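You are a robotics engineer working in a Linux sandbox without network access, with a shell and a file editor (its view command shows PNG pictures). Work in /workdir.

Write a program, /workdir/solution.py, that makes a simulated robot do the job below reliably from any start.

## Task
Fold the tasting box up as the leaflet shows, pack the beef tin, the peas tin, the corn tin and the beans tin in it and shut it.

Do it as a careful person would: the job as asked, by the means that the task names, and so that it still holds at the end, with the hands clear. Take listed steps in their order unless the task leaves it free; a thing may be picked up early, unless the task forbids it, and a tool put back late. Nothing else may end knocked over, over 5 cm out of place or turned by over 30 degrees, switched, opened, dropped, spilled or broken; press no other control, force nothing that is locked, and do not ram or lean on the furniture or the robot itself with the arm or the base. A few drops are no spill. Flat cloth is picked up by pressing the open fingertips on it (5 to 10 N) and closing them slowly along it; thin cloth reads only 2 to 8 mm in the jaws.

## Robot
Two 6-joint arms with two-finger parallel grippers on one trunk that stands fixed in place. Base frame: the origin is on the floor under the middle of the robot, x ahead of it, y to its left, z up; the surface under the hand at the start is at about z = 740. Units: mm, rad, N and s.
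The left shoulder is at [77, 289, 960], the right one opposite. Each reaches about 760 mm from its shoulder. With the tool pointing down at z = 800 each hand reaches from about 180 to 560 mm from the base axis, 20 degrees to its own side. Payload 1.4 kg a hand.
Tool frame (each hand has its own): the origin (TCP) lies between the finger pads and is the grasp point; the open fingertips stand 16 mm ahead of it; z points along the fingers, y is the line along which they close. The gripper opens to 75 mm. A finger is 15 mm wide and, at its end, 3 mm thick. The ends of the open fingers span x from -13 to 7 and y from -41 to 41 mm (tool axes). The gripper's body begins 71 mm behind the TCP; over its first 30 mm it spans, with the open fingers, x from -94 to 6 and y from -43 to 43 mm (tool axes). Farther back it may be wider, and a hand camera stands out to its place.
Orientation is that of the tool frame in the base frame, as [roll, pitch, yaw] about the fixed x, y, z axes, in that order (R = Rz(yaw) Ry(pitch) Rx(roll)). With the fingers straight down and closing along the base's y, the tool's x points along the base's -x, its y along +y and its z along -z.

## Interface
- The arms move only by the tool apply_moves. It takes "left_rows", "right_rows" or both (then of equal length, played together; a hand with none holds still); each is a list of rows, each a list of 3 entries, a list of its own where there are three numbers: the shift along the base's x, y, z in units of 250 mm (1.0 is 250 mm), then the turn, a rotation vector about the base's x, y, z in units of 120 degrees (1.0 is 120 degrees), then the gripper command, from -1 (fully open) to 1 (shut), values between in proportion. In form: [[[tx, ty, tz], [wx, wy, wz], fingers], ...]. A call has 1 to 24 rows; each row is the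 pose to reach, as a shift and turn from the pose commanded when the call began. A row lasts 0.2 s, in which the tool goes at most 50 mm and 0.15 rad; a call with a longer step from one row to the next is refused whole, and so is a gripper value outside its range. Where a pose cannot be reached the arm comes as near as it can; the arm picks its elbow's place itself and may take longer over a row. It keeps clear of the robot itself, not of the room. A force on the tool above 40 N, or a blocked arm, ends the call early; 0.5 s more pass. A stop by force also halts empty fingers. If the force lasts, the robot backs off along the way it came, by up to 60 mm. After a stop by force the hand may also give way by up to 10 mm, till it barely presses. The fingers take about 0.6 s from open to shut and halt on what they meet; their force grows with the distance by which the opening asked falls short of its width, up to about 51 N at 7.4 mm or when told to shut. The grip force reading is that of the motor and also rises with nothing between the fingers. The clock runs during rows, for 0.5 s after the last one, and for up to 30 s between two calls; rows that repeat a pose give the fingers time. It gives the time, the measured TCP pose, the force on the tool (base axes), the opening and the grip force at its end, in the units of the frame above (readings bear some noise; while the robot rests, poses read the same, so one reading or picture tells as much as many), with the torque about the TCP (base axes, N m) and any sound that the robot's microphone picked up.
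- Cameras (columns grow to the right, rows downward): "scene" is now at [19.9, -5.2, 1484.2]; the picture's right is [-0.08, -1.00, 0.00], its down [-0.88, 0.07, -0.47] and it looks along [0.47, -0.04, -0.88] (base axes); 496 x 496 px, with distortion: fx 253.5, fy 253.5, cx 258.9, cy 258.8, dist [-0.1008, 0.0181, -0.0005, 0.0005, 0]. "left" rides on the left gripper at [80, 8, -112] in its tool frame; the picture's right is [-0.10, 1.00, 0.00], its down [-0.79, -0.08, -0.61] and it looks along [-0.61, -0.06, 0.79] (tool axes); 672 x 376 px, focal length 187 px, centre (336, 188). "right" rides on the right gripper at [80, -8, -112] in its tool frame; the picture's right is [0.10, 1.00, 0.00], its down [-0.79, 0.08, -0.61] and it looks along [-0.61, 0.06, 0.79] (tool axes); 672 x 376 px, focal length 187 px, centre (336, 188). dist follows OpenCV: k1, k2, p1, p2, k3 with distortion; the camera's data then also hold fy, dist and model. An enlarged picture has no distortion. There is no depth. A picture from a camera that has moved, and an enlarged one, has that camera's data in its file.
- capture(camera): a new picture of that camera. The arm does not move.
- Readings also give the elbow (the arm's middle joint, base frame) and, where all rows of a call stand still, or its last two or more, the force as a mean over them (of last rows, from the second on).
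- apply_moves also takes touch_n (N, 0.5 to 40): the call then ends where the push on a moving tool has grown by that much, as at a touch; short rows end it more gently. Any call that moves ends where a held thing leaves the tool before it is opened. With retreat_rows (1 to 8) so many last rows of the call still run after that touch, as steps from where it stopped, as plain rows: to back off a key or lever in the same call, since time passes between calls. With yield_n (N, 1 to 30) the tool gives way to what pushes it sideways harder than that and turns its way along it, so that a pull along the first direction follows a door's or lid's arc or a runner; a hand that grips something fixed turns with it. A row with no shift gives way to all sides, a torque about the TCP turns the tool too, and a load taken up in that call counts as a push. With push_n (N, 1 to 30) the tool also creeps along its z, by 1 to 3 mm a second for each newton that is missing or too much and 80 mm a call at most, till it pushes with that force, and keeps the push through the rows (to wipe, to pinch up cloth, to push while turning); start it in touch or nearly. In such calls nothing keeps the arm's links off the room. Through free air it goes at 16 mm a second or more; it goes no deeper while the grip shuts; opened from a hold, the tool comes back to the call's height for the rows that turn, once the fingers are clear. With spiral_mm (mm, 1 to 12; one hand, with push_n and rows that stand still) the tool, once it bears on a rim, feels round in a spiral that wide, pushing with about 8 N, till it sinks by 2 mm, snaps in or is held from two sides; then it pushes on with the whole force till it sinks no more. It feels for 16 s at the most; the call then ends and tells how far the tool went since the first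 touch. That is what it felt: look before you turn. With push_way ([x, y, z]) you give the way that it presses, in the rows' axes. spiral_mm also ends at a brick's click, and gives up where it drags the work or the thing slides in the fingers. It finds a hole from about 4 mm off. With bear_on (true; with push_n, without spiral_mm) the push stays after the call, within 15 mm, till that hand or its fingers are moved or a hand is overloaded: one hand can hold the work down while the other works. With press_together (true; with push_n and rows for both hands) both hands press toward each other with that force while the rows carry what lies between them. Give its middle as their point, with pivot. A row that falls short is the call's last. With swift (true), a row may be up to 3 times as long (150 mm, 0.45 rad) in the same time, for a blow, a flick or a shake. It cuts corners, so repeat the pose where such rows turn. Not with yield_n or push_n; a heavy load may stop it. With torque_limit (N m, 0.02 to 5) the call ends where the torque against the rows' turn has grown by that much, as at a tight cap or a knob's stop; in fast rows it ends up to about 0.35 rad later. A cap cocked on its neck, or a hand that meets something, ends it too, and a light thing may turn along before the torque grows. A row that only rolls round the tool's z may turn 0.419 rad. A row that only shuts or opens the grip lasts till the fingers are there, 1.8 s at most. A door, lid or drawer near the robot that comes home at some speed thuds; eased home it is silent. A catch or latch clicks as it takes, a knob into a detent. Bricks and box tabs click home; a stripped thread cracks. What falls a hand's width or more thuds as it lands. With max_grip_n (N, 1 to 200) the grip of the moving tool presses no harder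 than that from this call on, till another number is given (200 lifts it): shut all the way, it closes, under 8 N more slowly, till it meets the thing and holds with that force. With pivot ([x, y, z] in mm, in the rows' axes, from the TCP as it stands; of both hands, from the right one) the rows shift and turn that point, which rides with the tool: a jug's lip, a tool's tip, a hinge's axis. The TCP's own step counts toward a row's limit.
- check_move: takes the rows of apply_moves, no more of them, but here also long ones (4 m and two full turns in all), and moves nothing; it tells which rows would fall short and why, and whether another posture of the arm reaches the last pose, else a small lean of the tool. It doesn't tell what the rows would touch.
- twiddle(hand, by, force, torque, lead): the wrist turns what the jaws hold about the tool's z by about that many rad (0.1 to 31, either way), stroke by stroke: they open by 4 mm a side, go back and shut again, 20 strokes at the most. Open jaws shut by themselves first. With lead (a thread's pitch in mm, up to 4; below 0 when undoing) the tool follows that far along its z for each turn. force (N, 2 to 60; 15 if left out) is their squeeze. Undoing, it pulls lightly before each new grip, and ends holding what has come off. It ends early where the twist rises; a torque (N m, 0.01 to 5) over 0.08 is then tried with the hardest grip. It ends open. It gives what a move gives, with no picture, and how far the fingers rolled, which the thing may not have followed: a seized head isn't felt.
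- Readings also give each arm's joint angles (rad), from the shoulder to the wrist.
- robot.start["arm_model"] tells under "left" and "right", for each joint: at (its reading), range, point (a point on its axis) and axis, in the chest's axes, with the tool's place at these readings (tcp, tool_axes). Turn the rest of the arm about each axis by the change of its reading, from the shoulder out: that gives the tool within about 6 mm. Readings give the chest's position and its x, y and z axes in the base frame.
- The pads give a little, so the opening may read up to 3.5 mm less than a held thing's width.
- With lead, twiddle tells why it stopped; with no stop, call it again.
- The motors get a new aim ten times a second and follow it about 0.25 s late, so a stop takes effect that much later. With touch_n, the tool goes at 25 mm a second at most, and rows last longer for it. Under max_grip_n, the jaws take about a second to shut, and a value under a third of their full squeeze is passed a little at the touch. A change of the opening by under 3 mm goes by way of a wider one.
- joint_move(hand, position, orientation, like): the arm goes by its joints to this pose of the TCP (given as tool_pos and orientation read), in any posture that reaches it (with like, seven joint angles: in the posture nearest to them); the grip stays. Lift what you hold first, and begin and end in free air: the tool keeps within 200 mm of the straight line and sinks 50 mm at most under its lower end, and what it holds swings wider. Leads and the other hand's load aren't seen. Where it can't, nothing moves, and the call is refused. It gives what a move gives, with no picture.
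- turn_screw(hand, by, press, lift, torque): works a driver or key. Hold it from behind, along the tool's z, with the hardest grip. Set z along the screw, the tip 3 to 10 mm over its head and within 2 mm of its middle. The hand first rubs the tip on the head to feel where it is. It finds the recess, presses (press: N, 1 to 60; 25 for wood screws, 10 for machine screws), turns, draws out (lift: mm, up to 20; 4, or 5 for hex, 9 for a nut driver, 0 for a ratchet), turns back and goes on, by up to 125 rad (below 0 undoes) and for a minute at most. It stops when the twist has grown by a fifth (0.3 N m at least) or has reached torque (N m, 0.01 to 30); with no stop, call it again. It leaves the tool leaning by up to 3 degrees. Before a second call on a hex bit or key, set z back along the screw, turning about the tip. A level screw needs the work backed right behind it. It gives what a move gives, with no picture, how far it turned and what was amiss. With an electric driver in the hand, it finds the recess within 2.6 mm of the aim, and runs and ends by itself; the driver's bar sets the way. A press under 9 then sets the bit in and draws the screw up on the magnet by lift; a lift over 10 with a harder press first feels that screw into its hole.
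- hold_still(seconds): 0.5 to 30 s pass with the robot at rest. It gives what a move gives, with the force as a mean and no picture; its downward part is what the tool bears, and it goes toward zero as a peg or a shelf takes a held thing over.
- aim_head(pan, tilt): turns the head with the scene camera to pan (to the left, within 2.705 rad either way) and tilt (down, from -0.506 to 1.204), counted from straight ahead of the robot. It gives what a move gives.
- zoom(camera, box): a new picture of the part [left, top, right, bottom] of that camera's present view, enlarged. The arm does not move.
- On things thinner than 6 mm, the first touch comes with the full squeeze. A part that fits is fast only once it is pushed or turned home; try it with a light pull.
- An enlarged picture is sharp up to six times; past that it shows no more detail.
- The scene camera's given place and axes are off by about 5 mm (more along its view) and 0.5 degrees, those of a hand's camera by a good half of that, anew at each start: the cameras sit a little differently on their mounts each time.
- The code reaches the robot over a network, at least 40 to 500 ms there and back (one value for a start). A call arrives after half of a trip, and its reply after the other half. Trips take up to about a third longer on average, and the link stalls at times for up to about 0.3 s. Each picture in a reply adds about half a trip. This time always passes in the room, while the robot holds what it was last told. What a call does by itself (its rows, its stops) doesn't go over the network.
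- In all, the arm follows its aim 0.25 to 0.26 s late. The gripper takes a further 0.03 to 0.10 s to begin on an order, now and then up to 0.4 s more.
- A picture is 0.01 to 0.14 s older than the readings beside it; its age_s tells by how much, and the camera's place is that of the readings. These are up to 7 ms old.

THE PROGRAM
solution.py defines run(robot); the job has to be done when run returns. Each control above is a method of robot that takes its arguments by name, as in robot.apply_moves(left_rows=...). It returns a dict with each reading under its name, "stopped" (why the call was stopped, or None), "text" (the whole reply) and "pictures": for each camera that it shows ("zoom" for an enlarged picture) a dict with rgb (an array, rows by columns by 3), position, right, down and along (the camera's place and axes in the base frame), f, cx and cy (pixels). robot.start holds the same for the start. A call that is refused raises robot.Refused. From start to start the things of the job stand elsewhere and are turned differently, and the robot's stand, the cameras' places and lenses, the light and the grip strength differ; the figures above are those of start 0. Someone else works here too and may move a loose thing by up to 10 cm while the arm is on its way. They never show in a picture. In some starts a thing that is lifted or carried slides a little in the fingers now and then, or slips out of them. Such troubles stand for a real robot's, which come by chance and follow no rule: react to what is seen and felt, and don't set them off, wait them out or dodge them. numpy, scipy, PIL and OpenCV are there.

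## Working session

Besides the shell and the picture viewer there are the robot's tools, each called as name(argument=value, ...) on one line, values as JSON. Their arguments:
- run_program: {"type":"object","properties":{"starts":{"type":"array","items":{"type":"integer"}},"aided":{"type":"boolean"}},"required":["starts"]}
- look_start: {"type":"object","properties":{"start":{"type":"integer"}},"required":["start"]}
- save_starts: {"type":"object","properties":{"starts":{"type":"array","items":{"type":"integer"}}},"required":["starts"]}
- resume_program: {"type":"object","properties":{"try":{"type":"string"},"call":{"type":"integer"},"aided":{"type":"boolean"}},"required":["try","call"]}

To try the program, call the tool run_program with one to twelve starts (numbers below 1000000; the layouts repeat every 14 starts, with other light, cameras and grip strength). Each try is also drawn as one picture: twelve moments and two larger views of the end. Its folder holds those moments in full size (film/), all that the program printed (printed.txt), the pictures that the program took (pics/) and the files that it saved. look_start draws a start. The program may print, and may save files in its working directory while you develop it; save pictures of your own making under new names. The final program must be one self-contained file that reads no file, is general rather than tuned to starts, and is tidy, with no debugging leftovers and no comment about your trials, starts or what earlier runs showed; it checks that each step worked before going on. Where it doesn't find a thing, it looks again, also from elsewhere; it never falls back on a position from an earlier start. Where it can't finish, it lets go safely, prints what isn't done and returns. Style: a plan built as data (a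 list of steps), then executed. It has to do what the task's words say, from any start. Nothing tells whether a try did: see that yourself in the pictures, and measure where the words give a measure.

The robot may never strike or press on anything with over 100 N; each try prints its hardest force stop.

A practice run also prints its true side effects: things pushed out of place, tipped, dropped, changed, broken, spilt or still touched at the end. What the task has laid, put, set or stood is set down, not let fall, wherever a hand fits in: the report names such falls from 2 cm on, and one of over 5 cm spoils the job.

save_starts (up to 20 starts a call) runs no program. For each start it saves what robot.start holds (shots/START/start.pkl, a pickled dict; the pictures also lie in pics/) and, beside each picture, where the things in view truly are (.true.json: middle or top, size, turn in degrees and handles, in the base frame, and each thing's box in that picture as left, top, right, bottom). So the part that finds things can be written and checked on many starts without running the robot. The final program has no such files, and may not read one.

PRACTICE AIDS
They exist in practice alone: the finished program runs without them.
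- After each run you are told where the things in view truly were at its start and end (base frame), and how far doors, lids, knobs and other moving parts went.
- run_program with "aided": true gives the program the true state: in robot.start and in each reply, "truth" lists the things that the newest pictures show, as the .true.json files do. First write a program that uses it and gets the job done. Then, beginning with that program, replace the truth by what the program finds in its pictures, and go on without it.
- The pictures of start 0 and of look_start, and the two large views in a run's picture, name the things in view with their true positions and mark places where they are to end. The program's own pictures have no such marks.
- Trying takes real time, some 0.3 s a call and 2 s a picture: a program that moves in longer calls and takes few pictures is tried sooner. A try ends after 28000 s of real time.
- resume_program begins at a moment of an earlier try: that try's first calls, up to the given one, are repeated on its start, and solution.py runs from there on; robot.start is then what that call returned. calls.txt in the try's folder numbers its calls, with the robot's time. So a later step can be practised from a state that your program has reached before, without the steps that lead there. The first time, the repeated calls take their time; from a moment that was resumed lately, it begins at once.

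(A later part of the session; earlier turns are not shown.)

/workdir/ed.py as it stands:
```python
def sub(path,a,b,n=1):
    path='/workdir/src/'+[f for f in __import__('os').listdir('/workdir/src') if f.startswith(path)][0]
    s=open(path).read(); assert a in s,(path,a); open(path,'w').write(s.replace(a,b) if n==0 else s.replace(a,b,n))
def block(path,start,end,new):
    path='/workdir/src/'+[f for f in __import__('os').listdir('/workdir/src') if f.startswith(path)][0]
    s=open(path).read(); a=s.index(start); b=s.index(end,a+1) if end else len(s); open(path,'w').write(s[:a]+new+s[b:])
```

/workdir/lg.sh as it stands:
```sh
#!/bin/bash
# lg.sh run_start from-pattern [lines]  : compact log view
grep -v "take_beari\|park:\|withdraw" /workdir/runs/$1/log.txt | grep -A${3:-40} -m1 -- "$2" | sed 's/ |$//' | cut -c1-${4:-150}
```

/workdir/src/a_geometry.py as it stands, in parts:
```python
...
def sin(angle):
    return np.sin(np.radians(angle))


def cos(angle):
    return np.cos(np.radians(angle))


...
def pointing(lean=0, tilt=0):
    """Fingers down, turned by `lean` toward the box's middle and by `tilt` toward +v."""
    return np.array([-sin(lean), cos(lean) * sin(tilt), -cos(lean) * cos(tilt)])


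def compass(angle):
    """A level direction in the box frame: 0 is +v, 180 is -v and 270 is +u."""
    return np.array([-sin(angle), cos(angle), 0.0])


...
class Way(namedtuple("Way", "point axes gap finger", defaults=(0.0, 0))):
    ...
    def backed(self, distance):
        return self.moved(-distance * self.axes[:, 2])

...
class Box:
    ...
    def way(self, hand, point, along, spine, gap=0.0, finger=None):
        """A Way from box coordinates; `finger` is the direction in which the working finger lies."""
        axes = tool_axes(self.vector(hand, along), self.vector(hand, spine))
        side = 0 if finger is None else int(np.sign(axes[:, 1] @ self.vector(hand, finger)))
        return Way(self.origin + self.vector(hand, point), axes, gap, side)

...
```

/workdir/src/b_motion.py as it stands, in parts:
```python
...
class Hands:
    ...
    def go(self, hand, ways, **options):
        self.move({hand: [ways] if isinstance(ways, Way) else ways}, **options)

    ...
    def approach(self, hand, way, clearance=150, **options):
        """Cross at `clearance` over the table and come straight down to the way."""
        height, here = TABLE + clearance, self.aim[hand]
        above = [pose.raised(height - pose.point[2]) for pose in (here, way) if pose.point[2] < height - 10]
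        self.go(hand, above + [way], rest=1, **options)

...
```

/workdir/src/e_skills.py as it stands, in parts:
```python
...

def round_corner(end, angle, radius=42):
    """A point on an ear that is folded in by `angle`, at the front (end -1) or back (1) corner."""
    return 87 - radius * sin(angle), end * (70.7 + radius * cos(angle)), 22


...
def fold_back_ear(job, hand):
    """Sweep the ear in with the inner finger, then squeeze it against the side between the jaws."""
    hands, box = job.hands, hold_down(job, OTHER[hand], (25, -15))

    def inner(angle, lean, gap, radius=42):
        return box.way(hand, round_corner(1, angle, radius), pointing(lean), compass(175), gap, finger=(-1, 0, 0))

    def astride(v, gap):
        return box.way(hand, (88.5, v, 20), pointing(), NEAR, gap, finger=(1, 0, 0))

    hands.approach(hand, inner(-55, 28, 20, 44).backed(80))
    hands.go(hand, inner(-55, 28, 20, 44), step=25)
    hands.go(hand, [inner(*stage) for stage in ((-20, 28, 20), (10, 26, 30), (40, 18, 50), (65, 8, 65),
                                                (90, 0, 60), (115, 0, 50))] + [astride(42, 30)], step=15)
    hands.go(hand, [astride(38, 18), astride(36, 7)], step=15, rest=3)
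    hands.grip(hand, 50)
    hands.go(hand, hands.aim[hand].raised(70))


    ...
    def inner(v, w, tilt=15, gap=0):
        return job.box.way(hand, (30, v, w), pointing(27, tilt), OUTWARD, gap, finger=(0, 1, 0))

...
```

```bash
cd /workdir && ./lg.sh 074_start28 "=== fold in the right back ear" 44 175; echo; ./lg.sh 074_start29 "=== fold in the right back ear" 14 175
```

```text
=== fold in the right back ear (call 434, 687 s real, 514 s robot)
[436] hold_down:1093 l p[-28,-17,62] e[-3,-2,2] F[0,0,1] o0
[438] hold_down:1094 l p[-27,-15,19] e[-2,0,4] F[0,-2,1] o0
[440] hold_down:1095 l p[-26,-17,-1] e[-1,-2,-16] F[-2,-2,7] o0
[441] SEE [437.0,-4.8,-6.4] d[1.0,3.2,0.6] mis0.6  2s
[443] fold_back_:1202 r p[172,94,90] e[2,-1,2] F[0,1,1] o20
[445] fold_back_:1203 r p[134,94,20] e[2,-1,2] F[1,-4,1] o20
[447] fold_back_:1204 r p[74,40,18] e[0,-2,-2] F[-2,4,-1] o30 | RS=86 RBE=4 box[436,-9,-7]
[449] fold_back_:1206 r p[88,34,18] e[3,-2,-2] F[-4,5,-2] o8
[451] fold_back_:1207 r p[87,34,17] e[2,-2,-3] F[-4,6,-2] o50
[453] fold_back_:1208 r p[82,42,88] e[-3,6,-2] F[0,1,-1] o50
[462] SEE [437.0,-6.2,-6.6] d[1.0,2.8,0.4] mis0.4 RS=87/87 RBE=3/4 4s
[464] hold_down:1093 l p[-28,-15,62] e[-3,0,2] F[0,-1,1] o0
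[466] hold_down:1094 l p[-27,-15,17] e[-2,0,2] F[0,-1,1] o0
[468] hold_down:1095 l p[-27,-16,-1] e[-2,-1,-16] F[-4,0,11] o0
[469] SEE [437.0,-6.2,-6.5] d[1.0,2.8,0.5] mis0.5  3s
[471] fold_back_:1202 r p[171,94,90] e[2,-1,2] F[0,2,1] o20
[473] fold_back_:1203 r p[133,93,20] e[1,-2,3] F[0,0,1] o20
[475] fold_back_:1204 r p[73,43,20] e[-1,1,0] F[-3,5,0] o30
[477] fold_back_:1206 r p[88,33,16] e[3,-3,-4] F[-1,1,-1] o6
[479] fold_back_:1207 r p[87,35,17] e[2,-1,-3] F[-1,0,-1] o50
[481] fold_back_:1208 r p[87,39,89] e[2,3,-1] F[-3,4,0] o50
[490] SEE [436.5,-7.8,-6.7] d[0.5,3.2,0.3] mis0.4 RS=87/86 RBE=3/4 6s
[492] hold_down:1093 l p[-29,-16,61] e[-4,-1,1] F[0,0,1] o0
[494] hold_down:1094 l p[-27,-16,16] e[-2,-1,1] F[-1,1,1] o0
[496] hold_down:1095 l p[-27,-17,-1] e[-2,-2,-16] F[-3,-1,11] o0
[497] SEE [436.5,-7.8,-6.7] d[0.5,3.2,0.3] mis0.5  2s
[499] fold_back_:1202 r p[172,94,88] e[2,-1,0] F[0,1,2] o20
[501] fold_back_:1203 r p[134,92,18] e[2,-3,1] F[2,-5,0] o20
[503] fold_back_:1204 r p[74,39,17] e[0,-3,-3] F[-4,6,-2] o30
[505] fold_back_:1206 r p[88,33,17] e[3,-3,-3] F[-4,6,-1] o6
[507] fold_back_:1207 r p[87,34,18] e[2,-2,-2] F[0,0,-2] o50
[509] fold_back_:1208 r p[81,42,88] e[-4,6,-2] F[-2,5,0] o50
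[518] SEE [436.2,-9.2,-6.9] d[1.2,2.8,0.1] mis0.4 RS=87/86 RBE=4/4 4s
!! Not done: fold in the right back ear; fold in the left front ear; fold in the left back ear; raise the front wall; roll the inner wall down into its slots; fold the lid's r
spent {'apply_moves': 499, 'joint_move': 26, 'aim_head': 1, 'capture': 53, 'zoom': 38, 'check_move': 2} cpu 62
END call 518, 841 s real {'RS': 86, 'RBE': 4, 'RFE': 70, 'RW': 1, 'LFE': -8, 'IW': 0, 'WT': 0, 'FW': 0, 'LS': 81, 'LBE': -8, 'BW': 0, 'LW': 0, 'LID': 0, 'TK': 0}

=== fold in the right back ear (call 431, 679 s real, 477 s robot)
[432] TIN beef scene [331,240,32] d[-6.2,-4.5,0.0,0.5]
[432] TIN peas scene [449,235,-26] d[-7.2,-5.0,0.0,0.0]
[433] TIN corn scene [495,-325,18] d[-9.8,-2.8,0.0,0.0]
[433] TIN beans scene [344,-257,107] d[-8.0,-1.8,0.0,0.0]
[435] slide_box:1070 r p[92,-3,80] e[1,-3,3] F[0,1,2] o36
[437] slide_box:1071 r p[91,-2,34] e[-1,-2,2] F[0,-1,2] o36
[439] slide_box:1071 r p[91,-1,32] e[-1,-3,1] F[3,-5,1] o36
[441] slide_box:1072 r p[90,0,32] e[-2,-2,2] F[0,-1,3] o2 | RS=89 box[426,-3,-2]
[443] slide_box:1073 r p[84,15,33] e[-3,-3,2] F[3,-6,0] o2 | box[439,2,-1]
[445] slide_box:1074 r p[85,15,33] e[-2,-2,2] F[1,-2,1] o36 | RS=84
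[449] SEE [432.5,-2.0,-1.0] d[-6.5,-4.0,0.0] mis0.7 RS=86/84 4s
[451] hold_down:1093 l p[-28,-15,61] e[-3,0,1] F[0,0,2] o0
[453] hold_down:1094 l p[-27,-16,15] e[-2,-1,0] F[-1,-2,2] o0
[455] hold_down:1095 l p[-26,-18,-1] e[-1,-3,-16] F[-5,-3,13] o0
```

```bash
cd /workdir && cat > p2.py <<'EOF'
from ed import *
sub('e_','''def round_corner(end, angle, radius=42):
    """A point on an ear that is folded in by `angle`, at the front (end -1) or back (1) corner."""
    return 87 - radius * sin(angle), end * (70.7 + radius * cos(angle)), 22
''','''def round_corner(end, angle, radius):
    """A point on an ear that is folded in by `angle`, at the front (end -1) or back (1) corner.
    It lies low at first, as a push higher up would lay the whole side over instead."""
    return 87 - radius * sin(angle), end * (70.7 + radius * cos(angle)), np.interp(angle, (15, 75), (14, 22))
''')
sub('e_','''        return box.way(hand, round_corner(1, angle, radius), pointing(lean), compass(175), gap, finger=(-1, 0, 0))
''','''        spine = compass(np.interp(angle, (-50, 40), (205, 175)))
        return box.way(hand, round_corner(1, angle, radius), pointing(lean), spine, gap, finger=(-1, 0, 0))
''')
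sub('e_','''    hands.approach(hand, inner(-55, 28, 20, 44).backed(80))
    hands.go(hand, inner(-55, 28, 20, 44), step=25)
    hands.go(hand, [inner(*stage) for stage in ((-20, 28, 20), (10, 26, 30),''','''    hands.approach(hand, inner(-50, 21, 20, 44).backed(80))
    hands.go(hand, inner(-50, 21, 20, 44), step=25)
    hands.go(hand, [inner(*stage) for stage in ((-20, 23, 20), (10, 24, 30),''')
EOF
python3 p2.py && ./mk.py CHECK=True TRIES=3 STOP_AFTER="'left back ear'" resume="074_start28:right back ear"
```

```text
resume at call 434 fold in the right back ear
```

resume_program(try="074_start28", call=434, aided=true)

```text
start 28: the program ran to its end; ended at 636 s after 89 calls; force stops 0; side effects: none; picture: runs/076_start28/film.png
truly, at the start (base frame, mm): tasting box middle [467.0, -88.0, 741.0], turned -124.0 degrees; beef tin middle [390.0, 220.0, 750.0], turned 71.0 degrees; tasting box inside top [469.0, -89.0, 743.0], turned -124.0 degrees; peas tin middle [533.0, 219.0, 750.0], turned 160.0 degrees; corn tin middle [274.0, -228.0, 750.0], turned -139.0 degrees; beans tin middle [407.0, -279.0, 750.0], turned -158.0 degrees; tasting box right front ear middle [323.0, -124.0, 741.0], turned to -0.0 degrees (shut 90.0, open 0.0); tasting box right side middle [406.0, -180.0, 741.0], turned to 0.0 degrees (shut 90.0, open 0.0); tasting box front wall middle [386.0, -34.0, 741.0], turned to -0.0 degrees (shut 90.0, open 0.0); tasting box wall top middle [364.0, -19.0, 741.0], turned to -0.0 degrees (shut 90.0, open 0.0); tasting box inner wall middle [342.0, -4.0, 741.0], turned to 0.0 degrees (shut 90.0, open 0.0); tasting box right back ear middle [487.0, -234.0, 741.0], turned to 0.0 degrees (shut 90.0, open 0.0);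 tasting box back wall middle [549.0, -143.0, 741.0], turned to -0.0 degrees (shut 90.0, open 0.0); tasting box left front ear middle [445.0, 59.0, 741.0], turned to -0.0 degrees (shut 90.0, open 0.0); tasting box left side middle [529.0, 3.0, 741.0], turned to 0.0 degrees (shut 90.0, open 0.0); tasting box right lid wing middle [573.0, -279.0, 741.0], turned to 0.0 degrees (shut 90.0, open 0.0)
truly, at the end (base frame, mm): tasting box middle [433.0, -3.0, 741.0], turned -93.0 degrees; beef tin middle [390.0, 220.0, 750.0], turned 71.0 degrees; tasting box inside top [435.0, -3.0, 743.0], turned -93.0 degrees; peas tin middle [495.0, 273.0, 750.0], turned 167.0 degrees; corn tin middle [330.0, -361.0, 750.0], turned -170.0 degrees; beans tin middle [407.0, -279.0, 750.0], turned -158.0 degrees; cup bracket middle [559.0, -655.0, 744.0], turned -90.0 degrees; catch beaker middle [616.0, -540.0, 779.0], turned -90.0 degrees; tasting box left front ear middle [355.0, 66.0, 770.0], turned to 68.9 degrees (shut 90.0, open 0.0); tasting box right front ear middle [349.0, -63.0, 770.0], turned to 70.9 degrees (shut 90.0, open 0.0); tasting box right side middle [428.0, -94.0, 765.0], turned to 77.7 degrees (shut 90.0, open 0.0); tasting box left side middle [438.0, 89.0, 765.0], turned to 77.8 degrees (shut 90.0, open 0.0)
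truly, parts that move: tasting box right front ear turns from 90 (shut) to 0 (open) degrees: -0 at the start, -0 to 71 on the way, 70.9 at the end; tasting box right side turns from 90 (shut) to 0 (open) degrees: 0 at the start, 0 to 89.1 on the way, 77.7 at the end; tasting box front wall turns from 90 (shut) to 0 (open) degrees: -0 at the start, -0 to 0.4 on the way, 0 at the end; tasting box wall top turns from 90 (shut) to 0 (open) degrees: -0 at the start, -0 to -0 on the way, 0 at the end; tasting box inner wall turns from 90 (shut) to 0 (open) degrees: 0 at the start, 0 to 0 on the way, 0 at the end; tasting box right back ear turns from 90 (shut) to 0 (open) degrees: 0 at the start, -12.1 to 172 on the way, 92.9 at the end; tasting box back wall turns from 90 (shut) to 0 (open) degrees: -0 at the start, -0 to 0.1 on the way, 0 at the end; tasting box left front ear turns from 90 (shut) to 0 (open) degrees: -0 at the start, -11.5 to 133 on the way, 68.9 at the end
```

```bash
cd /workdir && grep -v "hold_down\|park:\|withdraw" runs/076_start28/log.txt | cut -c1-170 | head -60
```

```text
=== fold in the right back ear (call 437, 3 s real, 512 s robot)
[444] SEE [434.0,-1.0,-3.5] d[1.0,3.0,0.5] mis0.8 RBE=-25/-12 2s
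[446] fold_back_:1206 r p[160,103,89] e[2,0,3] F[1,-1,1] o20 |
[448] fold_back_:1207 r p[132,102,13] e[3,-1,3] F[0,-4,0] o20 |
[450] fold_back_:1208 r p[72,48,19] e[-1,6,-1] F[1,0,0] o30 | RS=86 RBE=139
[452] fold_back_:1210 r p[86,35,17] e[1,-1,-3] F[4,-9,-1] o8 | RS=89 RBE=172 box[433,-8,-3]
[454] fold_back_:1211 r p[86,37,19] e[1,1,-1] F[-1,0,0] o50 | RS=82 RBE=144
[456] fold_back_:1212 r p[84,39,87] e[-1,2,-3] F[-1,2,0] o50 | RS=78 RBE=94
[458] free_hand:1674 r p[85,38,89] e[0,1,0] F[-1,4,0] o75 |
[460] free_hand:1678 r p[76,53,209] e[-2,4,-2] F[-3,5,1] o75 |
[462] free_hand:1680 l p[-29,-8,61] e[3,4,-22] F[-1,0,-2] o0 |
[467] SEE [434.2,-5.8,-3.2] d[1.2,2.2,-0.2] mis0.7 RS=79/78 RBE=94/93 6s
=== fold in the left front ear (call 467, 53 s real, 551 s robot)
[474] SEE [434.2,-6.0,-3.4] d[1.2,2.0,-0.4] mis0.7  2s
[476] fold_front:1188 l p[-164,-102,84] e[-2,-2,1] F[0,0,2] o0 |
[478] fold_front:1189 l p[-125,-104,14] e[-2,-4,0] F[0,1,1] o0 |
[480] fold_front:1190 l p[-50,-43,23] e[6,-1,1] F[-2,-3,2] o0 | LFE=133 LS=78
[482] fold_front:1192 l p[-89,-95,97] e[3,5,-1] F[0,-1,-1] o0 | LFE=69
[484] free_hand:1680 r p[29,-13,67] e[-5,4,-16] F[0,1,-2] o0 |
[486] free_hand:1680 l p[-97,-100,121] e[2,5,-1] F[0,0,-2] o0 |
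[491] SEE [433.8,-4.0,-2.9] d[0.8,3.0,0.1] mis0.5 LS=80/78 LFE=69/69 7s
=== fold in the left back ear (call 491, 101 s real, 590 s robot)
[498] SEE [434.0,-4.2,-3.1] d[1.0,2.8,-0.1] mis0.5  2s
[500] fold_back_:1206 l p[-159,102,87] e[-1,-1,1] F[0,-4,0] o20 | box[433,-6,-3]
[502] fold_back_:1207 l p[-130,100,14] e[-1,-3,3] F[-2,-7,1] o20 |
[504] fold_back_:1208 l p[-73,49,17] e[1,7,-3] F[3,6,0] o30 | LS=89 LBE=132
[506] fold_back_:1210 l p[-86,40,16] e[-1,4,-4] F[-1,-1,-1] o12 | LS=87 LBE=167 box[433,-4,-3] STOP stopped in row 5 (left hand): the held thing left the tool; the comman
[508] fold_back_:1210 l p[-86,38,19] e[-1,2,-1] F[-4,-8,-4] o7 | LS=90 LBE=172
[510] fold_back_:1211 l p[-86,36,18] e[-1,0,-2] F[3,6,-1] o50 | LS=83 LBE=144
[512] fold_back_:1212 l p[-85,39,86] e[0,3,-4] F[2,6,-1] o50 | LS=78 LBE=99
[514] free_hand:1680 r p[31,-12,64] e[-3,5,-19] F[-1,1,-2] o0 |
[516] free_hand:1674 l p[-87,35,86] e[-2,-1,-4] F[3,7,-1] o75 |
[518] free_hand:1678 l p[-84,41,207] e[0,3,-2] F[0,-1,-2] o75 |
[523] SEE [434.0,-0.5,-2.9] d[1.0,2.5,0.1] mis0.5 LS=80/78 LBE=98/98 7s
stopped for practice
spent {'joint_move': 8, 'capture': 1, 'apply_moves': 108, 'zoom': 6} cpu 27
END call 523, 176 s real {'LFE': 69, 'RFE': 71, 'RS': 78, 'LS': 78, 'FW': 0, 'LBE': 98, 'BW': 0, 'WT': 0, 'IW': 0, 'RBE': 93, 'RW': 1, 'LW': 1}
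```

```bash
cd /workdir && ./mk.py CHECK=True TRIES=3
```

```text
(no output)
```

run_program(starts=[44,45,46,47,48,49,50,51,52,53,54,55], aided=true)

```text
start 44: the program ran to its end; ended at 1427 s after 1330 calls; force stops 1, the hardest at 44 N; side effects: none; picture: runs/077_start44/film.png
truly, at the start (base frame, mm): tasting box middle [469.0, 47.0, 741.0], turned -73.0 degrees; beef tin middle [424.0, 276.0, 750.0], turned -141.0 degrees; tasting box inside top [470.0, 48.0, 743.0], turned -73.0 degrees; peas tin middle [556.0, 457.0, 750.0], turned 115.0 degrees; corn tin middle [488.0, -162.0, 750.0], turned -126.0 degrees; beans tin middle [650.0, -127.0, 750.0], turned -62.0 degrees; tasting box left side middle [436.0, 152.0, 741.0], turned to 0.0 degrees (shut 90.0, open 0.0); tasting box left front ear middle [341.0, 123.0, 741.0], turned to -0.0 degrees (shut 90.0, open 0.0); tasting box left back ear middle [529.0, 181.0, 741.0], turned to 0.0 degrees (shut 90.0, open 0.0); tasting box front wall middle [375.0, 18.0, 741.0], turned to -0.0 degrees (shut 90.0, open 0.0); tasting box wall top middle [350.0, 10.0, 741.0], turned to -0.0 degrees (shut 90.0, open 0.0); tasting box inner wall middle [324.0, 2.0, 741.0], turned to 0.0 degrees (shut 90.0, open 0.0); tasting box back wall middle [562.0, 76.0, 741.0], turned to -0.0 degrees (shut 90.0, open 0.0); tasting box left lid wing middle [624.0, 200.0, 741.0], turned to 0.0 degrees (shut 90.0, open 0.0); tasting box lid middle [650.0, 104.0, 741.0], turned to 0.0 degrees (shut 90.0, open 0.0); tasting box right side middle [502.0, -58.0, 741.0], turned to 0.0 degrees (shut 90.0, open 0.0)
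truly, at the end (base frame, mm): tasting box middle [339.0, -7.0, 741.0], turned -88.0 degrees; beef tin middle [378.0, 28.0, 753.0], turned 92.0 degrees; tasting box inside top [341.0, -7.0, 743.0], turned -88.0 degrees; peas tin middle [315.0, 26.0, 753.0], turned 92.0 degrees; corn tin middle [373.0, -45.0, 753.0], turned -90.0 degrees; beans tin middle [314.0, -46.0, 753.0], turned 92.0 degrees; tasting box right side middle [342.0, -94.0, 765.0], turned to 89.0 degrees (shut 90.0, open 0.0); tasting box left side middle [335.0, 80.0, 765.0], turned to 89.1 degrees (shut 90.0, open 0.0); cup bracket middle [609.0, -555.0, 744.0], turned -90.0 degrees; tasting box left lid wing middle [468.0, 79.0, 829.0], turned to 95.1 degrees (shut 90.0, open 0.0); tasting box right lid wing middle [474.0, -83.0, 829.0], turned to 93.2 degrees (shut 90.0, open 0.0); tasting box right back ear middle [417.0, -65.0, 765.0], turned to 78.8 degrees (shut 90.0, open 0.0); tasting box left back ear middle [407.0, 56.0, 765.0], turned to 90.0 degrees (shut 90.0, open 0.0); catch beaker middle [666.0, -440.0, 779.0], turned -90.0 degrees; tasting box wall top middle [268.0, -10.0, 789.0], turned to 87.0 degrees (shut 90.0, open 0.0)
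truly, parts that move: tasting box left side turns from 90 (shut) to 0 (open) degrees: 0 at the start, -0.1 to 145.2 on the way, 89.1 at the end; tasting box left front ear turns from 90 (shut) to 0 (open) degrees: -0 at the start, -23.5 to 131.6 on the way, 89.6 at the end; tasting box left back ear turns from 90 (shut) to 0 (open) degrees: 0 at the start, -23.5 to 172 on the way, 90 at the end; tasting box front wall turns from 90 (shut) to 0 (open) degrees: -0 at the start, -0 to 90.7 on the way, 89.4 at the end; tasting box wall top turns from 90 (shut) to 0 (open) degrees: -0 at the start, -0 to 93.4 on the way, 87 at the end; tasting box inner wall turns from 90 (shut) to 0 (open) degrees: 0 at the start, 0 to 109.7 on the way, 92.1 at the end; tasting box back wall turns from 90 (shut) to 0 (open) degrees: -0 at the start, -0.6 to 90.5 on the way, 18.2 at the end; tasting box left lid wing turns from 90 (shut) to 0 (open) degrees: 0 at the start, 0 to 172 on the way, 95.1 at the end
shut the lid: a hand did not get where it was sent
while withdrawing: a hand did not get where it was sent
fold the tuck flap: stopped in row 5 (right hand): the force on the tool passed its limit at 44 N (the readings are from after the stop); the commanded pose is now the measured one
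shut the lid: the lid has not come along with the finger
shut the lid: the lid has not come along with the finger
Not done: shut the lid; press the lid home

start 45: the program ran to its end; ended at 2053 s after 1368 calls; force stops 1, the hardest at 40 N; side effects: none; picture: runs/077_start45/film.png
truly, at the start (base frame, mm): tasting box middle [363.0, 69.0, 741.0], turned -96.0 degrees; beef tin middle [397.0, 423.0, 750.0], turned -14.0 degrees; tasting box inside top [364.0, 68.0, 743.0], turned -96.0 degrees; peas tin middle [481.0, 333.0, 750.0], turned -24.0 degrees; corn tin middle [393.0, -199.0, 750.0], turned 69.0 degrees; beans tin middle [522.0, -176.0, 750.0], turned -7.0 degrees; tasting box left front ear middle [274.0, 188.0, 741.0], turned to -0.0 degrees (shut 90.0, open 0.0); tasting box left side middle [374.0, 178.0, 741.0], turned to 0.0 degrees (shut 90.0, open 0.0); tasting box front wall middle [265.0, 79.0, 741.0], turned to -0.0 degrees (shut 90.0, open 0.0); tasting box wall top middle [239.0, 81.0, 741.0], turned to -0.0 degrees (shut 90.0, open 0.0); tasting box left back ear middle [470.0, 168.0, 741.0], turned to 0.0 degrees (shut 90.0, open 0.0); tasting box inner wall middle [212.0, 84.0, 741.0], turned to -0.0 degrees (shut 90.0, open 0.0); tasting box back wall middle [460.0, 59.0, 741.0], turned to -0.0 degrees (shut 90.0, open 0.0); cup bracket middle [559.0, -555.0, 744.0], turned -90.0 degrees; catch beaker middle [616.0, -440.0, 779.0], turned -90.0 degrees; tasting box left lid wing middle [565.0, 148.0, 741.0], turned to 0.0 degrees (shut 90.0, open 0.0)
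truly, at the end (base frame, mm): tasting box middle [323.0, -8.0, 741.0], turned -92.0 degrees; beef tin middle [367.0, 24.0, 753.0], turned -92.0 degrees; tasting box inside top [324.0, -8.0, 743.0], turned -92.0 degrees; peas tin middle [305.0, 31.0, 753.0], turned -92.0 degrees; corn tin middle [362.0, -49.0, 753.0], turned 87.0 degrees; beans tin middle [296.0, -45.0, 753.0], turned 87.0 degrees; cup bracket middle [559.0, -555.0, 744.0], turned -90.0 degrees; tasting box right lid wing middle [410.0, -92.0, 850.0], turned to 91.3 degrees (shut 90.0, open 0.0); tasting box right side middle [320.0, -95.0, 765.0], turned to 89.8 degrees (shut 90.0, open 0.0); catch beaker middle [616.0, -440.0, 779.0], turned -90.0 degrees; tasting box left side middle [325.0, 78.0, 765.0], turned to 90.4 degrees (shut 90.0, open 0.0); tasting box left lid wing middle [415.0, 67.0, 850.0], turned to 102.9 degrees (shut 90.0, open 0.0); tasting box right back ear middle [392.0, -70.0, 765.0], turned to 90.2 degrees (shut 90.0, open 0.0); tasting box left back ear middle [395.0, 50.0, 765.0], turned to 89.9 degrees (shut 90.0, open 0.0)
truly, parts that move: tasting box left front ear turns from 90 (shut) to 0 (open) degrees: -0 at the start, -41.4 to 134.6 on the way, 89.6 at the end; tasting box left side turns from 90 (shut) to 0 (open) degrees: 0 at the start, -0.1 to 150.4 on the way, 90.4 at the end; tasting box front wall turns from 90 (shut) to 0 (open) degrees: -0 at the start, -0 to 90.7 on the way, 89.4 at the end; tasting box wall top turns from 90 (shut) to 0 (open) degrees: -0 at the start, -0 to 94.7 on the way, 89.3 at the end; tasting box left back ear turns from 90 (shut) to 0 (open) degrees: 0 at the start, -41.3 to 172 on the way, 89.9 at the end; tasting box inner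 wall turns from 90 (shut) to 0 (open) degrees: -0 at the start, -0 to 108.9 on the way, 89.8 at the end; tasting box back wall turns from 90 (shut) to 0 (open) degrees: -0 at the start, -1.3 to 90.5 on the way, 49.3 at the end; tasting box left lid wing turns from 90 (shut) to 0 (open) degrees: 0 at the start, 0 to 172 on the way, 102.9 at the end
pack the peas tin: the peas tin is not where it was
pack the peas tin: the tin has come down on something
shut the lid: a hand did not get where it was sent
shut the lid: a hand did not get where it was sent
shut the lid: stopped in row 24 (left hand): the force on the tool passed its limit at 40 N (the readings are from after the stop); the commanded pose is now the measured one
Not done: shut the lid; press the lid home

start 46: the program ran to its end; ended at 1692 s after 1241 calls; force stops 0; side effects: none; picture: runs/077_start46/film.png
truly, at the start (base frame, mm): tasting box middle [457.0, -46.0, 741.0], turned -125.0 degrees; beef tin middle [292.0, 147.0, 750.0], turned -72.0 degrees; tasting box inside top [459.0, -47.0, 743.0], turned -125.0 degrees; peas tin middle [520.0, 190.0, 750.0], turned 34.0 degrees; corn tin middle [252.0, -255.0, 750.0], turned 31.0 degrees; beans tin middle [458.0, -276.0, 750.0], turned -97.0 degrees; tasting box right side middle [394.0, -137.0, 741.0], turned to 0.0 degrees (shut 90.0, open 0.0); tasting box right front ear middle [312.0, -80.0, 741.0], turned to -0.0 degrees (shut 90.0, open 0.0); tasting box right back ear middle [475.0, -192.0, 741.0], turned to 0.0 degrees (shut 90.0, open 0.0); tasting box inner wall middle [333.0, 40.0, 741.0], turned to 0.0 degrees (shut 90.0, open 0.0); tasting box front wall middle [377.0, 10.0, 741.0], turned to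 -0.0 degrees (shut 90.0, open 0.0); tasting box wall top middle [355.0, 25.0, 741.0], turned to -0.0 degrees (shut 90.0, open 0.0); tasting box back wall middle [538.0, -102.0, 741.0], turned to -0.0 degrees (shut 90.0, open 0.0); tasting box left front ear middle [438.0, 101.0, 741.0], turned to -0.0 degrees (shut 90.0, open 0.0); tasting box right lid wing middle [559.0, -238.0, 741.0], turned to 0.0 degrees (shut 90.0, open 0.0); tasting box lid middle [614.0, -155.0, 741.0], turned to 0.0 degrees (shut 90.0, open 0.0)
truly, at the end (base frame, mm): tasting box middle [337.0, -16.0, 741.0], turned -88.0 degrees; beef tin middle [373.0, 20.0, 753.0], turned -88.0 degrees; tasting box inside top [339.0, -16.0, 743.0], turned -88.0 degrees; peas tin middle [311.0, 20.0, 753.0], turned -88.0 degrees; corn tin middle [380.0, -52.0, 753.0], turned 90.0 degrees; beans tin middle [315.0, -53.0, 753.0], turned -89.0 degrees; tasting box right side middle [340.0, -103.0, 765.0], turned to 89.5 degrees (shut 90.0, open 0.0); catch beaker middle [616.0, -540.0, 779.0], turned -90.0 degrees; cup bracket middle [559.0, -655.0, 744.0], turned -90.0 degrees; tasting box left side middle [335.0, 71.0, 765.0], turned to 89.1 degrees (shut 90.0, open 0.0); tasting box right back ear middle [413.0, -74.0, 765.0], turned to 83.1 degrees (shut 90.0, open 0.0); tasting box wall top middle [266.0, -18.0, 789.0], turned to 87.2 degrees (shut 90.0, open 0.0); tasting box right lid wing middle [512.0, -92.0, 811.0], turned to 91.2 degrees (shut 90.0, open 0.0); tasting box front wall middle [263.0, -18.0, 765.0], turned to 89.4 degrees (shut 90.0, open 0.0); tasting box inner wall middle [270.0, -18.0, 766.0], turned to 91.9 degrees (shut 90.0, open 0.0)
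truly, parts that move: tasting box right side turns from 90 (shut) to 0 (open) degrees: 0 at the start, 0 to 152.9 on the way, 89.5 at the end; tasting box right front ear turns from 90 (shut) to 0 (open) degrees: -0 at the start, -50.3 to 135.8 on the way, 89.6 at the end; tasting box right back ear turns from 90 (shut) to 0 (open) degrees: 0 at the start, -50.3 to 172 on the way, 83.1 at the end; tasting box inner wall turns from 90 (shut) to 0 (open) degrees: 0 at the start, 0 to 108.3 on the way, 91.9 at the end; tasting box front wall turns from 90 (shut) to 0 (open) degrees: -0 at the start, -0 to 90.7 on the way, 89.4 at the end; tasting box wall top turns from 90 (shut) to 0 (open) degrees: -0 at the start, -0 to 93 on the way, 87.2 at the end; tasting box back wall turns from 90 (shut) to 0 (open) degrees: -0 at the start, -0.1 to 83.5 on the way, 26.7 at the end; tasting box left front ear turns from 90 (shut) to 0 (open) degrees: -0 at the start, -19.4 to 134.7 on the way, 89.6 at the end
shut the lid: stopped in row 1 (left hand): the arm was blocked (arm near the robot's body); the commanded pose is now the measured one
shut the lid: stopped in row 2 (left hand): the arm was blocked (arm near the robot's body); the commanded pose is now the measured one
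shut the lid: stopped in row 2 (left hand): the arm was blocked (arm near the robot's body); the commanded pose is now the measured one
Not done: shut the lid; press the lid home

start 47: the program ran to its end; ended at 1531 s after 1370 calls; force stops 0; side effects: none; picture: runs/077_start47/film.png
truly, at the start (base frame, mm): tasting box middle [408.0, -23.0, 741.0], turned -102.0 degrees; beef tin middle [224.0, 186.0, 750.0], turned -104.0 degrees; tasting box inside top [410.0, -23.0, 743.0], turned -102.0 degrees; peas tin middle [476.0, 233.0, 750.0], turned 138.0 degrees; corn tin middle [229.0, -258.0, 750.0], turned -36.0 degrees; beans tin middle [447.0, -228.0, 750.0], turned 74.0 degrees; tasting box left front ear middle [333.0, 106.0, 741.0], turned to -0.0 degrees (shut 90.0, open 0.0); tasting box right side middle [385.0, -131.0, 741.0], turned to 0.0 degrees (shut 90.0, open 0.0); tasting box right front ear middle [287.0, -110.0, 741.0], turned to -0.0 degrees (shut 90.0, open 0.0); tasting box wall top middle [286.0, 3.0, 741.0], turned to -0.0 degrees (shut 90.0, open 0.0); tasting box front wall middle [312.0, -2.0, 741.0], turned to -0.0 degrees (shut 90.0, open 0.0); tasting box inner wall middle [260.0, 9.0, 741.0], turned to 0.0 degrees (shut 90.0, open 0.0); tasting box left side middle [431.0, 85.0, 741.0], turned to 0.0 degrees (shut 90.0, open 0.0); tasting box right back ear middle [480.0, -151.0, 741.0], turned to 0.0 degrees (shut 90.0, open 0.0); tasting box left back ear middle [526.0, 65.0, 741.0], turned to 0.0 degrees (shut 90.0, open 0.0); tasting box back wall middle [504.0, -43.0, 741.0], turned to -0.0 degrees (shut 90.0, open 0.0)
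truly, at the end (base frame, mm): tasting box middle [326.0, -23.0, 741.0], turned -94.0 degrees; beef tin middle [365.0, 8.0, 753.0], turned -95.0 degrees; tasting box inside top [327.0, -23.0, 743.0], turned -94.0 degrees; peas tin middle [302.0, 17.0, 753.0], turned 85.0 degrees; corn tin middle [365.0, -59.0, 753.0], turned 85.0 degrees; beans tin middle [299.0, -59.0, 753.0], turned 85.0 degrees; catch beaker middle [566.0, -540.0, 779.0], turned -90.0 degrees; tasting box right lid wing middle [408.0, -111.0, 850.0], turned to 91.7 degrees (shut 90.0, open 0.0); tasting box right side middle [319.0, -110.0, 765.0], turned to 89.2 degrees (shut 90.0, open 0.0); cup bracket middle [509.0, -655.0, 744.0], turned -90.0 degrees; tasting box right front ear middle [251.0, -75.0, 765.0], turned to 89.6 degrees (shut 90.0, open 0.0); tasting box left side middle [333.0, 64.0, 765.0], turned to 89.2 degrees (shut 90.0, open 0.0); tasting box right back ear middle [392.0, -89.0, 765.0], turned to 90.0 degrees (shut 90.0, open 0.0); tasting box left lid wing middle [421.0, 50.0, 850.0], turned to 95.6 degrees (shut 90.0, open 0.0); tasting box left front ear middle [260.0, 40.0, 765.0], turned to 89.6 degrees (shut 90.0, open 0.0); tasting box lid flap middle [417.0, -30.0, 924.0], turned to 64.8 degrees (shut 90.0, open 0.0)
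truly, parts that move: tasting box left front ear turns from 90 (shut) to 0 (open) degrees: -0 at the start, -31.7 to 132.2 on the way, 89.6 at the end; tasting box right side turns from 90 (shut) to 0 (open) degrees: 0 at the start, 0 to 150.6 on the way, 89.2 at the end; tasting box right front ear turns from 90 (shut) to 0 (open) degrees: -0 at the start, -41.4 to 131.1 on the way, 89.6 at the end; tasting box wall top turns from 90 (shut) to 0 (open) degrees: -0 at the start, -0 to 98.7 on the way, 90.6 at the end; tasting box front wall turns from 90 (shut) to 0 (open) degrees: -0 at the start, -0.1 to 90.7 on the way, 89.4 at the end; tasting box inner wall turns from 90 (shut) to 0 (open) degrees: 0 at the start, 0 to 103 on the way, 88.6 at the end; tasting box left side turns from 90 (shut) to 0 (open) degrees: 0 at the start, -0.1 to 148 on the way, 89.2 at the end; tasting box right back ear turns from 90 (shut) to 0 (open) degrees: 0 at the start, -41.4 to 172 on the way, 90 at the end
shut the lid: a hand did not get where it was sent
shut the lid: a hand did not get where it was sent
while withdrawing: a hand did not get where it was sent
shut the lid: a hand did not get where it was sent
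while withdrawing: a hand did not get where it was sent
Not done: shut the lid; press the lid home

start 48: the program ran to its end; ended at 1319 s after 1276 calls; force stops 1, the hardest at 40 N; side effects: none; picture: runs/077_start48/film.png
truly, at the start (base frame, mm): tasting box middle [378.0, -6.0, 741.0], turned -64.0 degrees; beef tin middle [325.0, 197.0, 750.0], turned -64.0 degrees; tasting box inside top [379.0, -5.0, 743.0], turned -64.0 degrees; peas tin middle [478.0, 287.0, 750.0], turned -142.0 degrees; corn tin middle [330.0, -266.0, 750.0], turned 105.0 degrees; beans tin middle [504.0, -197.0, 750.0], turned -30.0 degrees; tasting box right front ear middle [337.0, -149.0, 741.0], turned to -0.0 degrees (shut 90.0, open 0.0); tasting box front wall middle [290.0, -49.0, 741.0], turned to -0.0 degrees (shut 90.0, open 0.0); tasting box wall top middle [266.0, -61.0, 741.0], turned to -0.0 degrees (shut 90.0, open 0.0); tasting box inner wall middle [242.0, -73.0, 741.0], turned to 0.0 degrees (shut 90.0, open 0.0); tasting box right side middle [427.0, -105.0, 741.0], turned to 0.0 degrees (shut 90.0, open 0.0); tasting box left side middle [329.0, 93.0, 741.0], turned to 0.0 degrees (shut 90.0, open 0.0); tasting box left back ear middle [416.0, 136.0, 741.0], turned to 0.0 degrees (shut 90.0, open 0.0); tasting box left front ear middle [240.0, 48.0, 741.0], turned to -0.0 degrees (shut 90.0, open 0.0); tasting box right back ear middle [514.0, -61.0, 741.0], turned to 0.0 degrees (shut 90.0, open 0.0); tasting box back wall middle [466.0, 37.0, 741.0], turned to -0.0 degrees (shut 90.0, open 0.0)
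truly, at the end (base frame, mm): tasting box middle [340.0, -11.0, 741.0], turned -87.0 degrees; beef tin middle [378.0, 29.0, 753.0], turned -86.0 degrees; tasting box inside top [342.0, -11.0, 743.0], turned -87.0 degrees; peas tin middle [316.0, 26.0, 753.0], turned 94.0 degrees; corn tin middle [383.0, -44.0, 753.0], turned -87.0 degrees; beans tin middle [318.0, -49.0, 753.0], turned 93.0 degrees; tasting box right side middle [345.0, -97.0, 765.0], turned to 89.1 degrees (shut 90.0, open 0.0); cup bracket middle [559.0, -605.0, 744.0], turned -90.0 degrees; catch beaker middle [616.0, -490.0, 779.0], turned -90.0 degrees; tasting box left side middle [335.0, 76.0, 765.0], turned to 89.1 degrees (shut 90.0, open 0.0); tasting box right back ear middle [415.0, -67.0, 765.0], turned to 89.0 degrees (shut 90.0, open 0.0); tasting box wall top middle [269.0, -15.0, 789.0], turned to 88.0 degrees (shut 90.0, open 0.0); tasting box left front ear middle [266.0, 43.0, 765.0], turned to 89.6 degrees (shut 90.0, open 0.0); tasting box right lid wing middle [503.0, -83.0, 826.0], turned to 91.0 degrees (shut 90.0, open 0.0); tasting box front wall middle [266.0, -15.0, 765.0], turned to 89.4 degrees (shut 90.0, open 0.0); tasting box inner wall middle [273.0, -15.0, 766.0], turned to 91.1 degrees (shut 90.0, open 0.0)
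truly, parts that move: tasting box right front ear turns from 90 (shut) to 0 (open) degrees: -0 at the start, -49.9 to 132.8 on the way, 89.6 at the end; tasting box front wall turns from 90 (shut) to 0 (open) degrees: -0 at the start, -0 to 90.7 on the way, 89.4 at the end; tasting box wall top turns from 90 (shut) to 0 (open) degrees: -0 at the start, -0 to 92.6 on the way, 88 at the end; tasting box inner wall turns from 90 (shut) to 0 (open) degrees: 0 at the start, 0 to 108.9 on the way, 91.1 at the end; tasting box right side turns from 90 (shut) to 0 (open) degrees: 0 at the start, 0 to 152.7 on the way, 89.1 at the end; tasting box left side turns from 90 (shut) to 0 (open) degrees: 0 at the start, -0.1 to 145.1 on the way, 89.1 at the end; tasting box left back ear turns from 90 (shut) to 0 (open) degrees: 0 at the start, -22.8 to 172 on the way, 89 at the end; tasting box left front ear turns from 90 (shut) to 0 (open) degrees: -0 at the start, -22.8 to 133.2 on the way, 89.6 at the end
raise the back wall: stopped in row 4 (left hand): the force on the tool passed its limit at 40 N (the readings are from after the stop); the commanded pose is now the measured one
shut the lid: stopped in row 18 (left hand): the arm was blocked (arm near the robot's body); the commanded pose is now the measured one
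while withdrawing: stopped in row 1 (left hand): the arm was blocked (arm near the robot's body); the commanded pose is now the measured one
while withdrawing: stopped in row 1 (left hand): the arm was blocked (arm near the robot's body); the commanded pose is now the measured one
while withdrawing: stopped in row 1 (left hand): the arm was blocked (arm near the robot's body); the commanded pose is now the measured one
shut the lid: stopped in row 1 (left hand): the arm was blocked (arm near the robot's body); the commanded pose is now the measured one
shut the lid: stopped in row 1 (left hand): the arm was blocked (arm near the robot's body); the commanded pose is now the measured one
while withdrawing: stopped in row 1 (left hand): the arm was blocked (arm near the robot's body); the commanded pose is now the measured one
while withdrawing: stopped in row 1 (left hand): the arm was blocked (arm near the robot's body); the commanded pose is now the measured one
while withdrawing: stopped in row 1 (left hand): the arm was blocked (arm near the robot's body); the commanded pose is now the measured one
shut the lid: stopped in row 1 (left hand): the arm was blocked (arm near the robot's body); the commanded pose is now the measured one
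shut the lid: stopped in row 1 (left hand): the arm was blocked (arm near the robot's body); the commanded pose is now the measured one
while withdrawing: stopped in row 3 (left hand): the arm was blocked (hand on something outside); the commanded pose is now the measured one
Not done: shut the lid; press the lid home

start 49: the program ran to its end; ended at 1449 s after 1359 calls; force stops 0; side effects: none; picture: runs/077_start49/film.png
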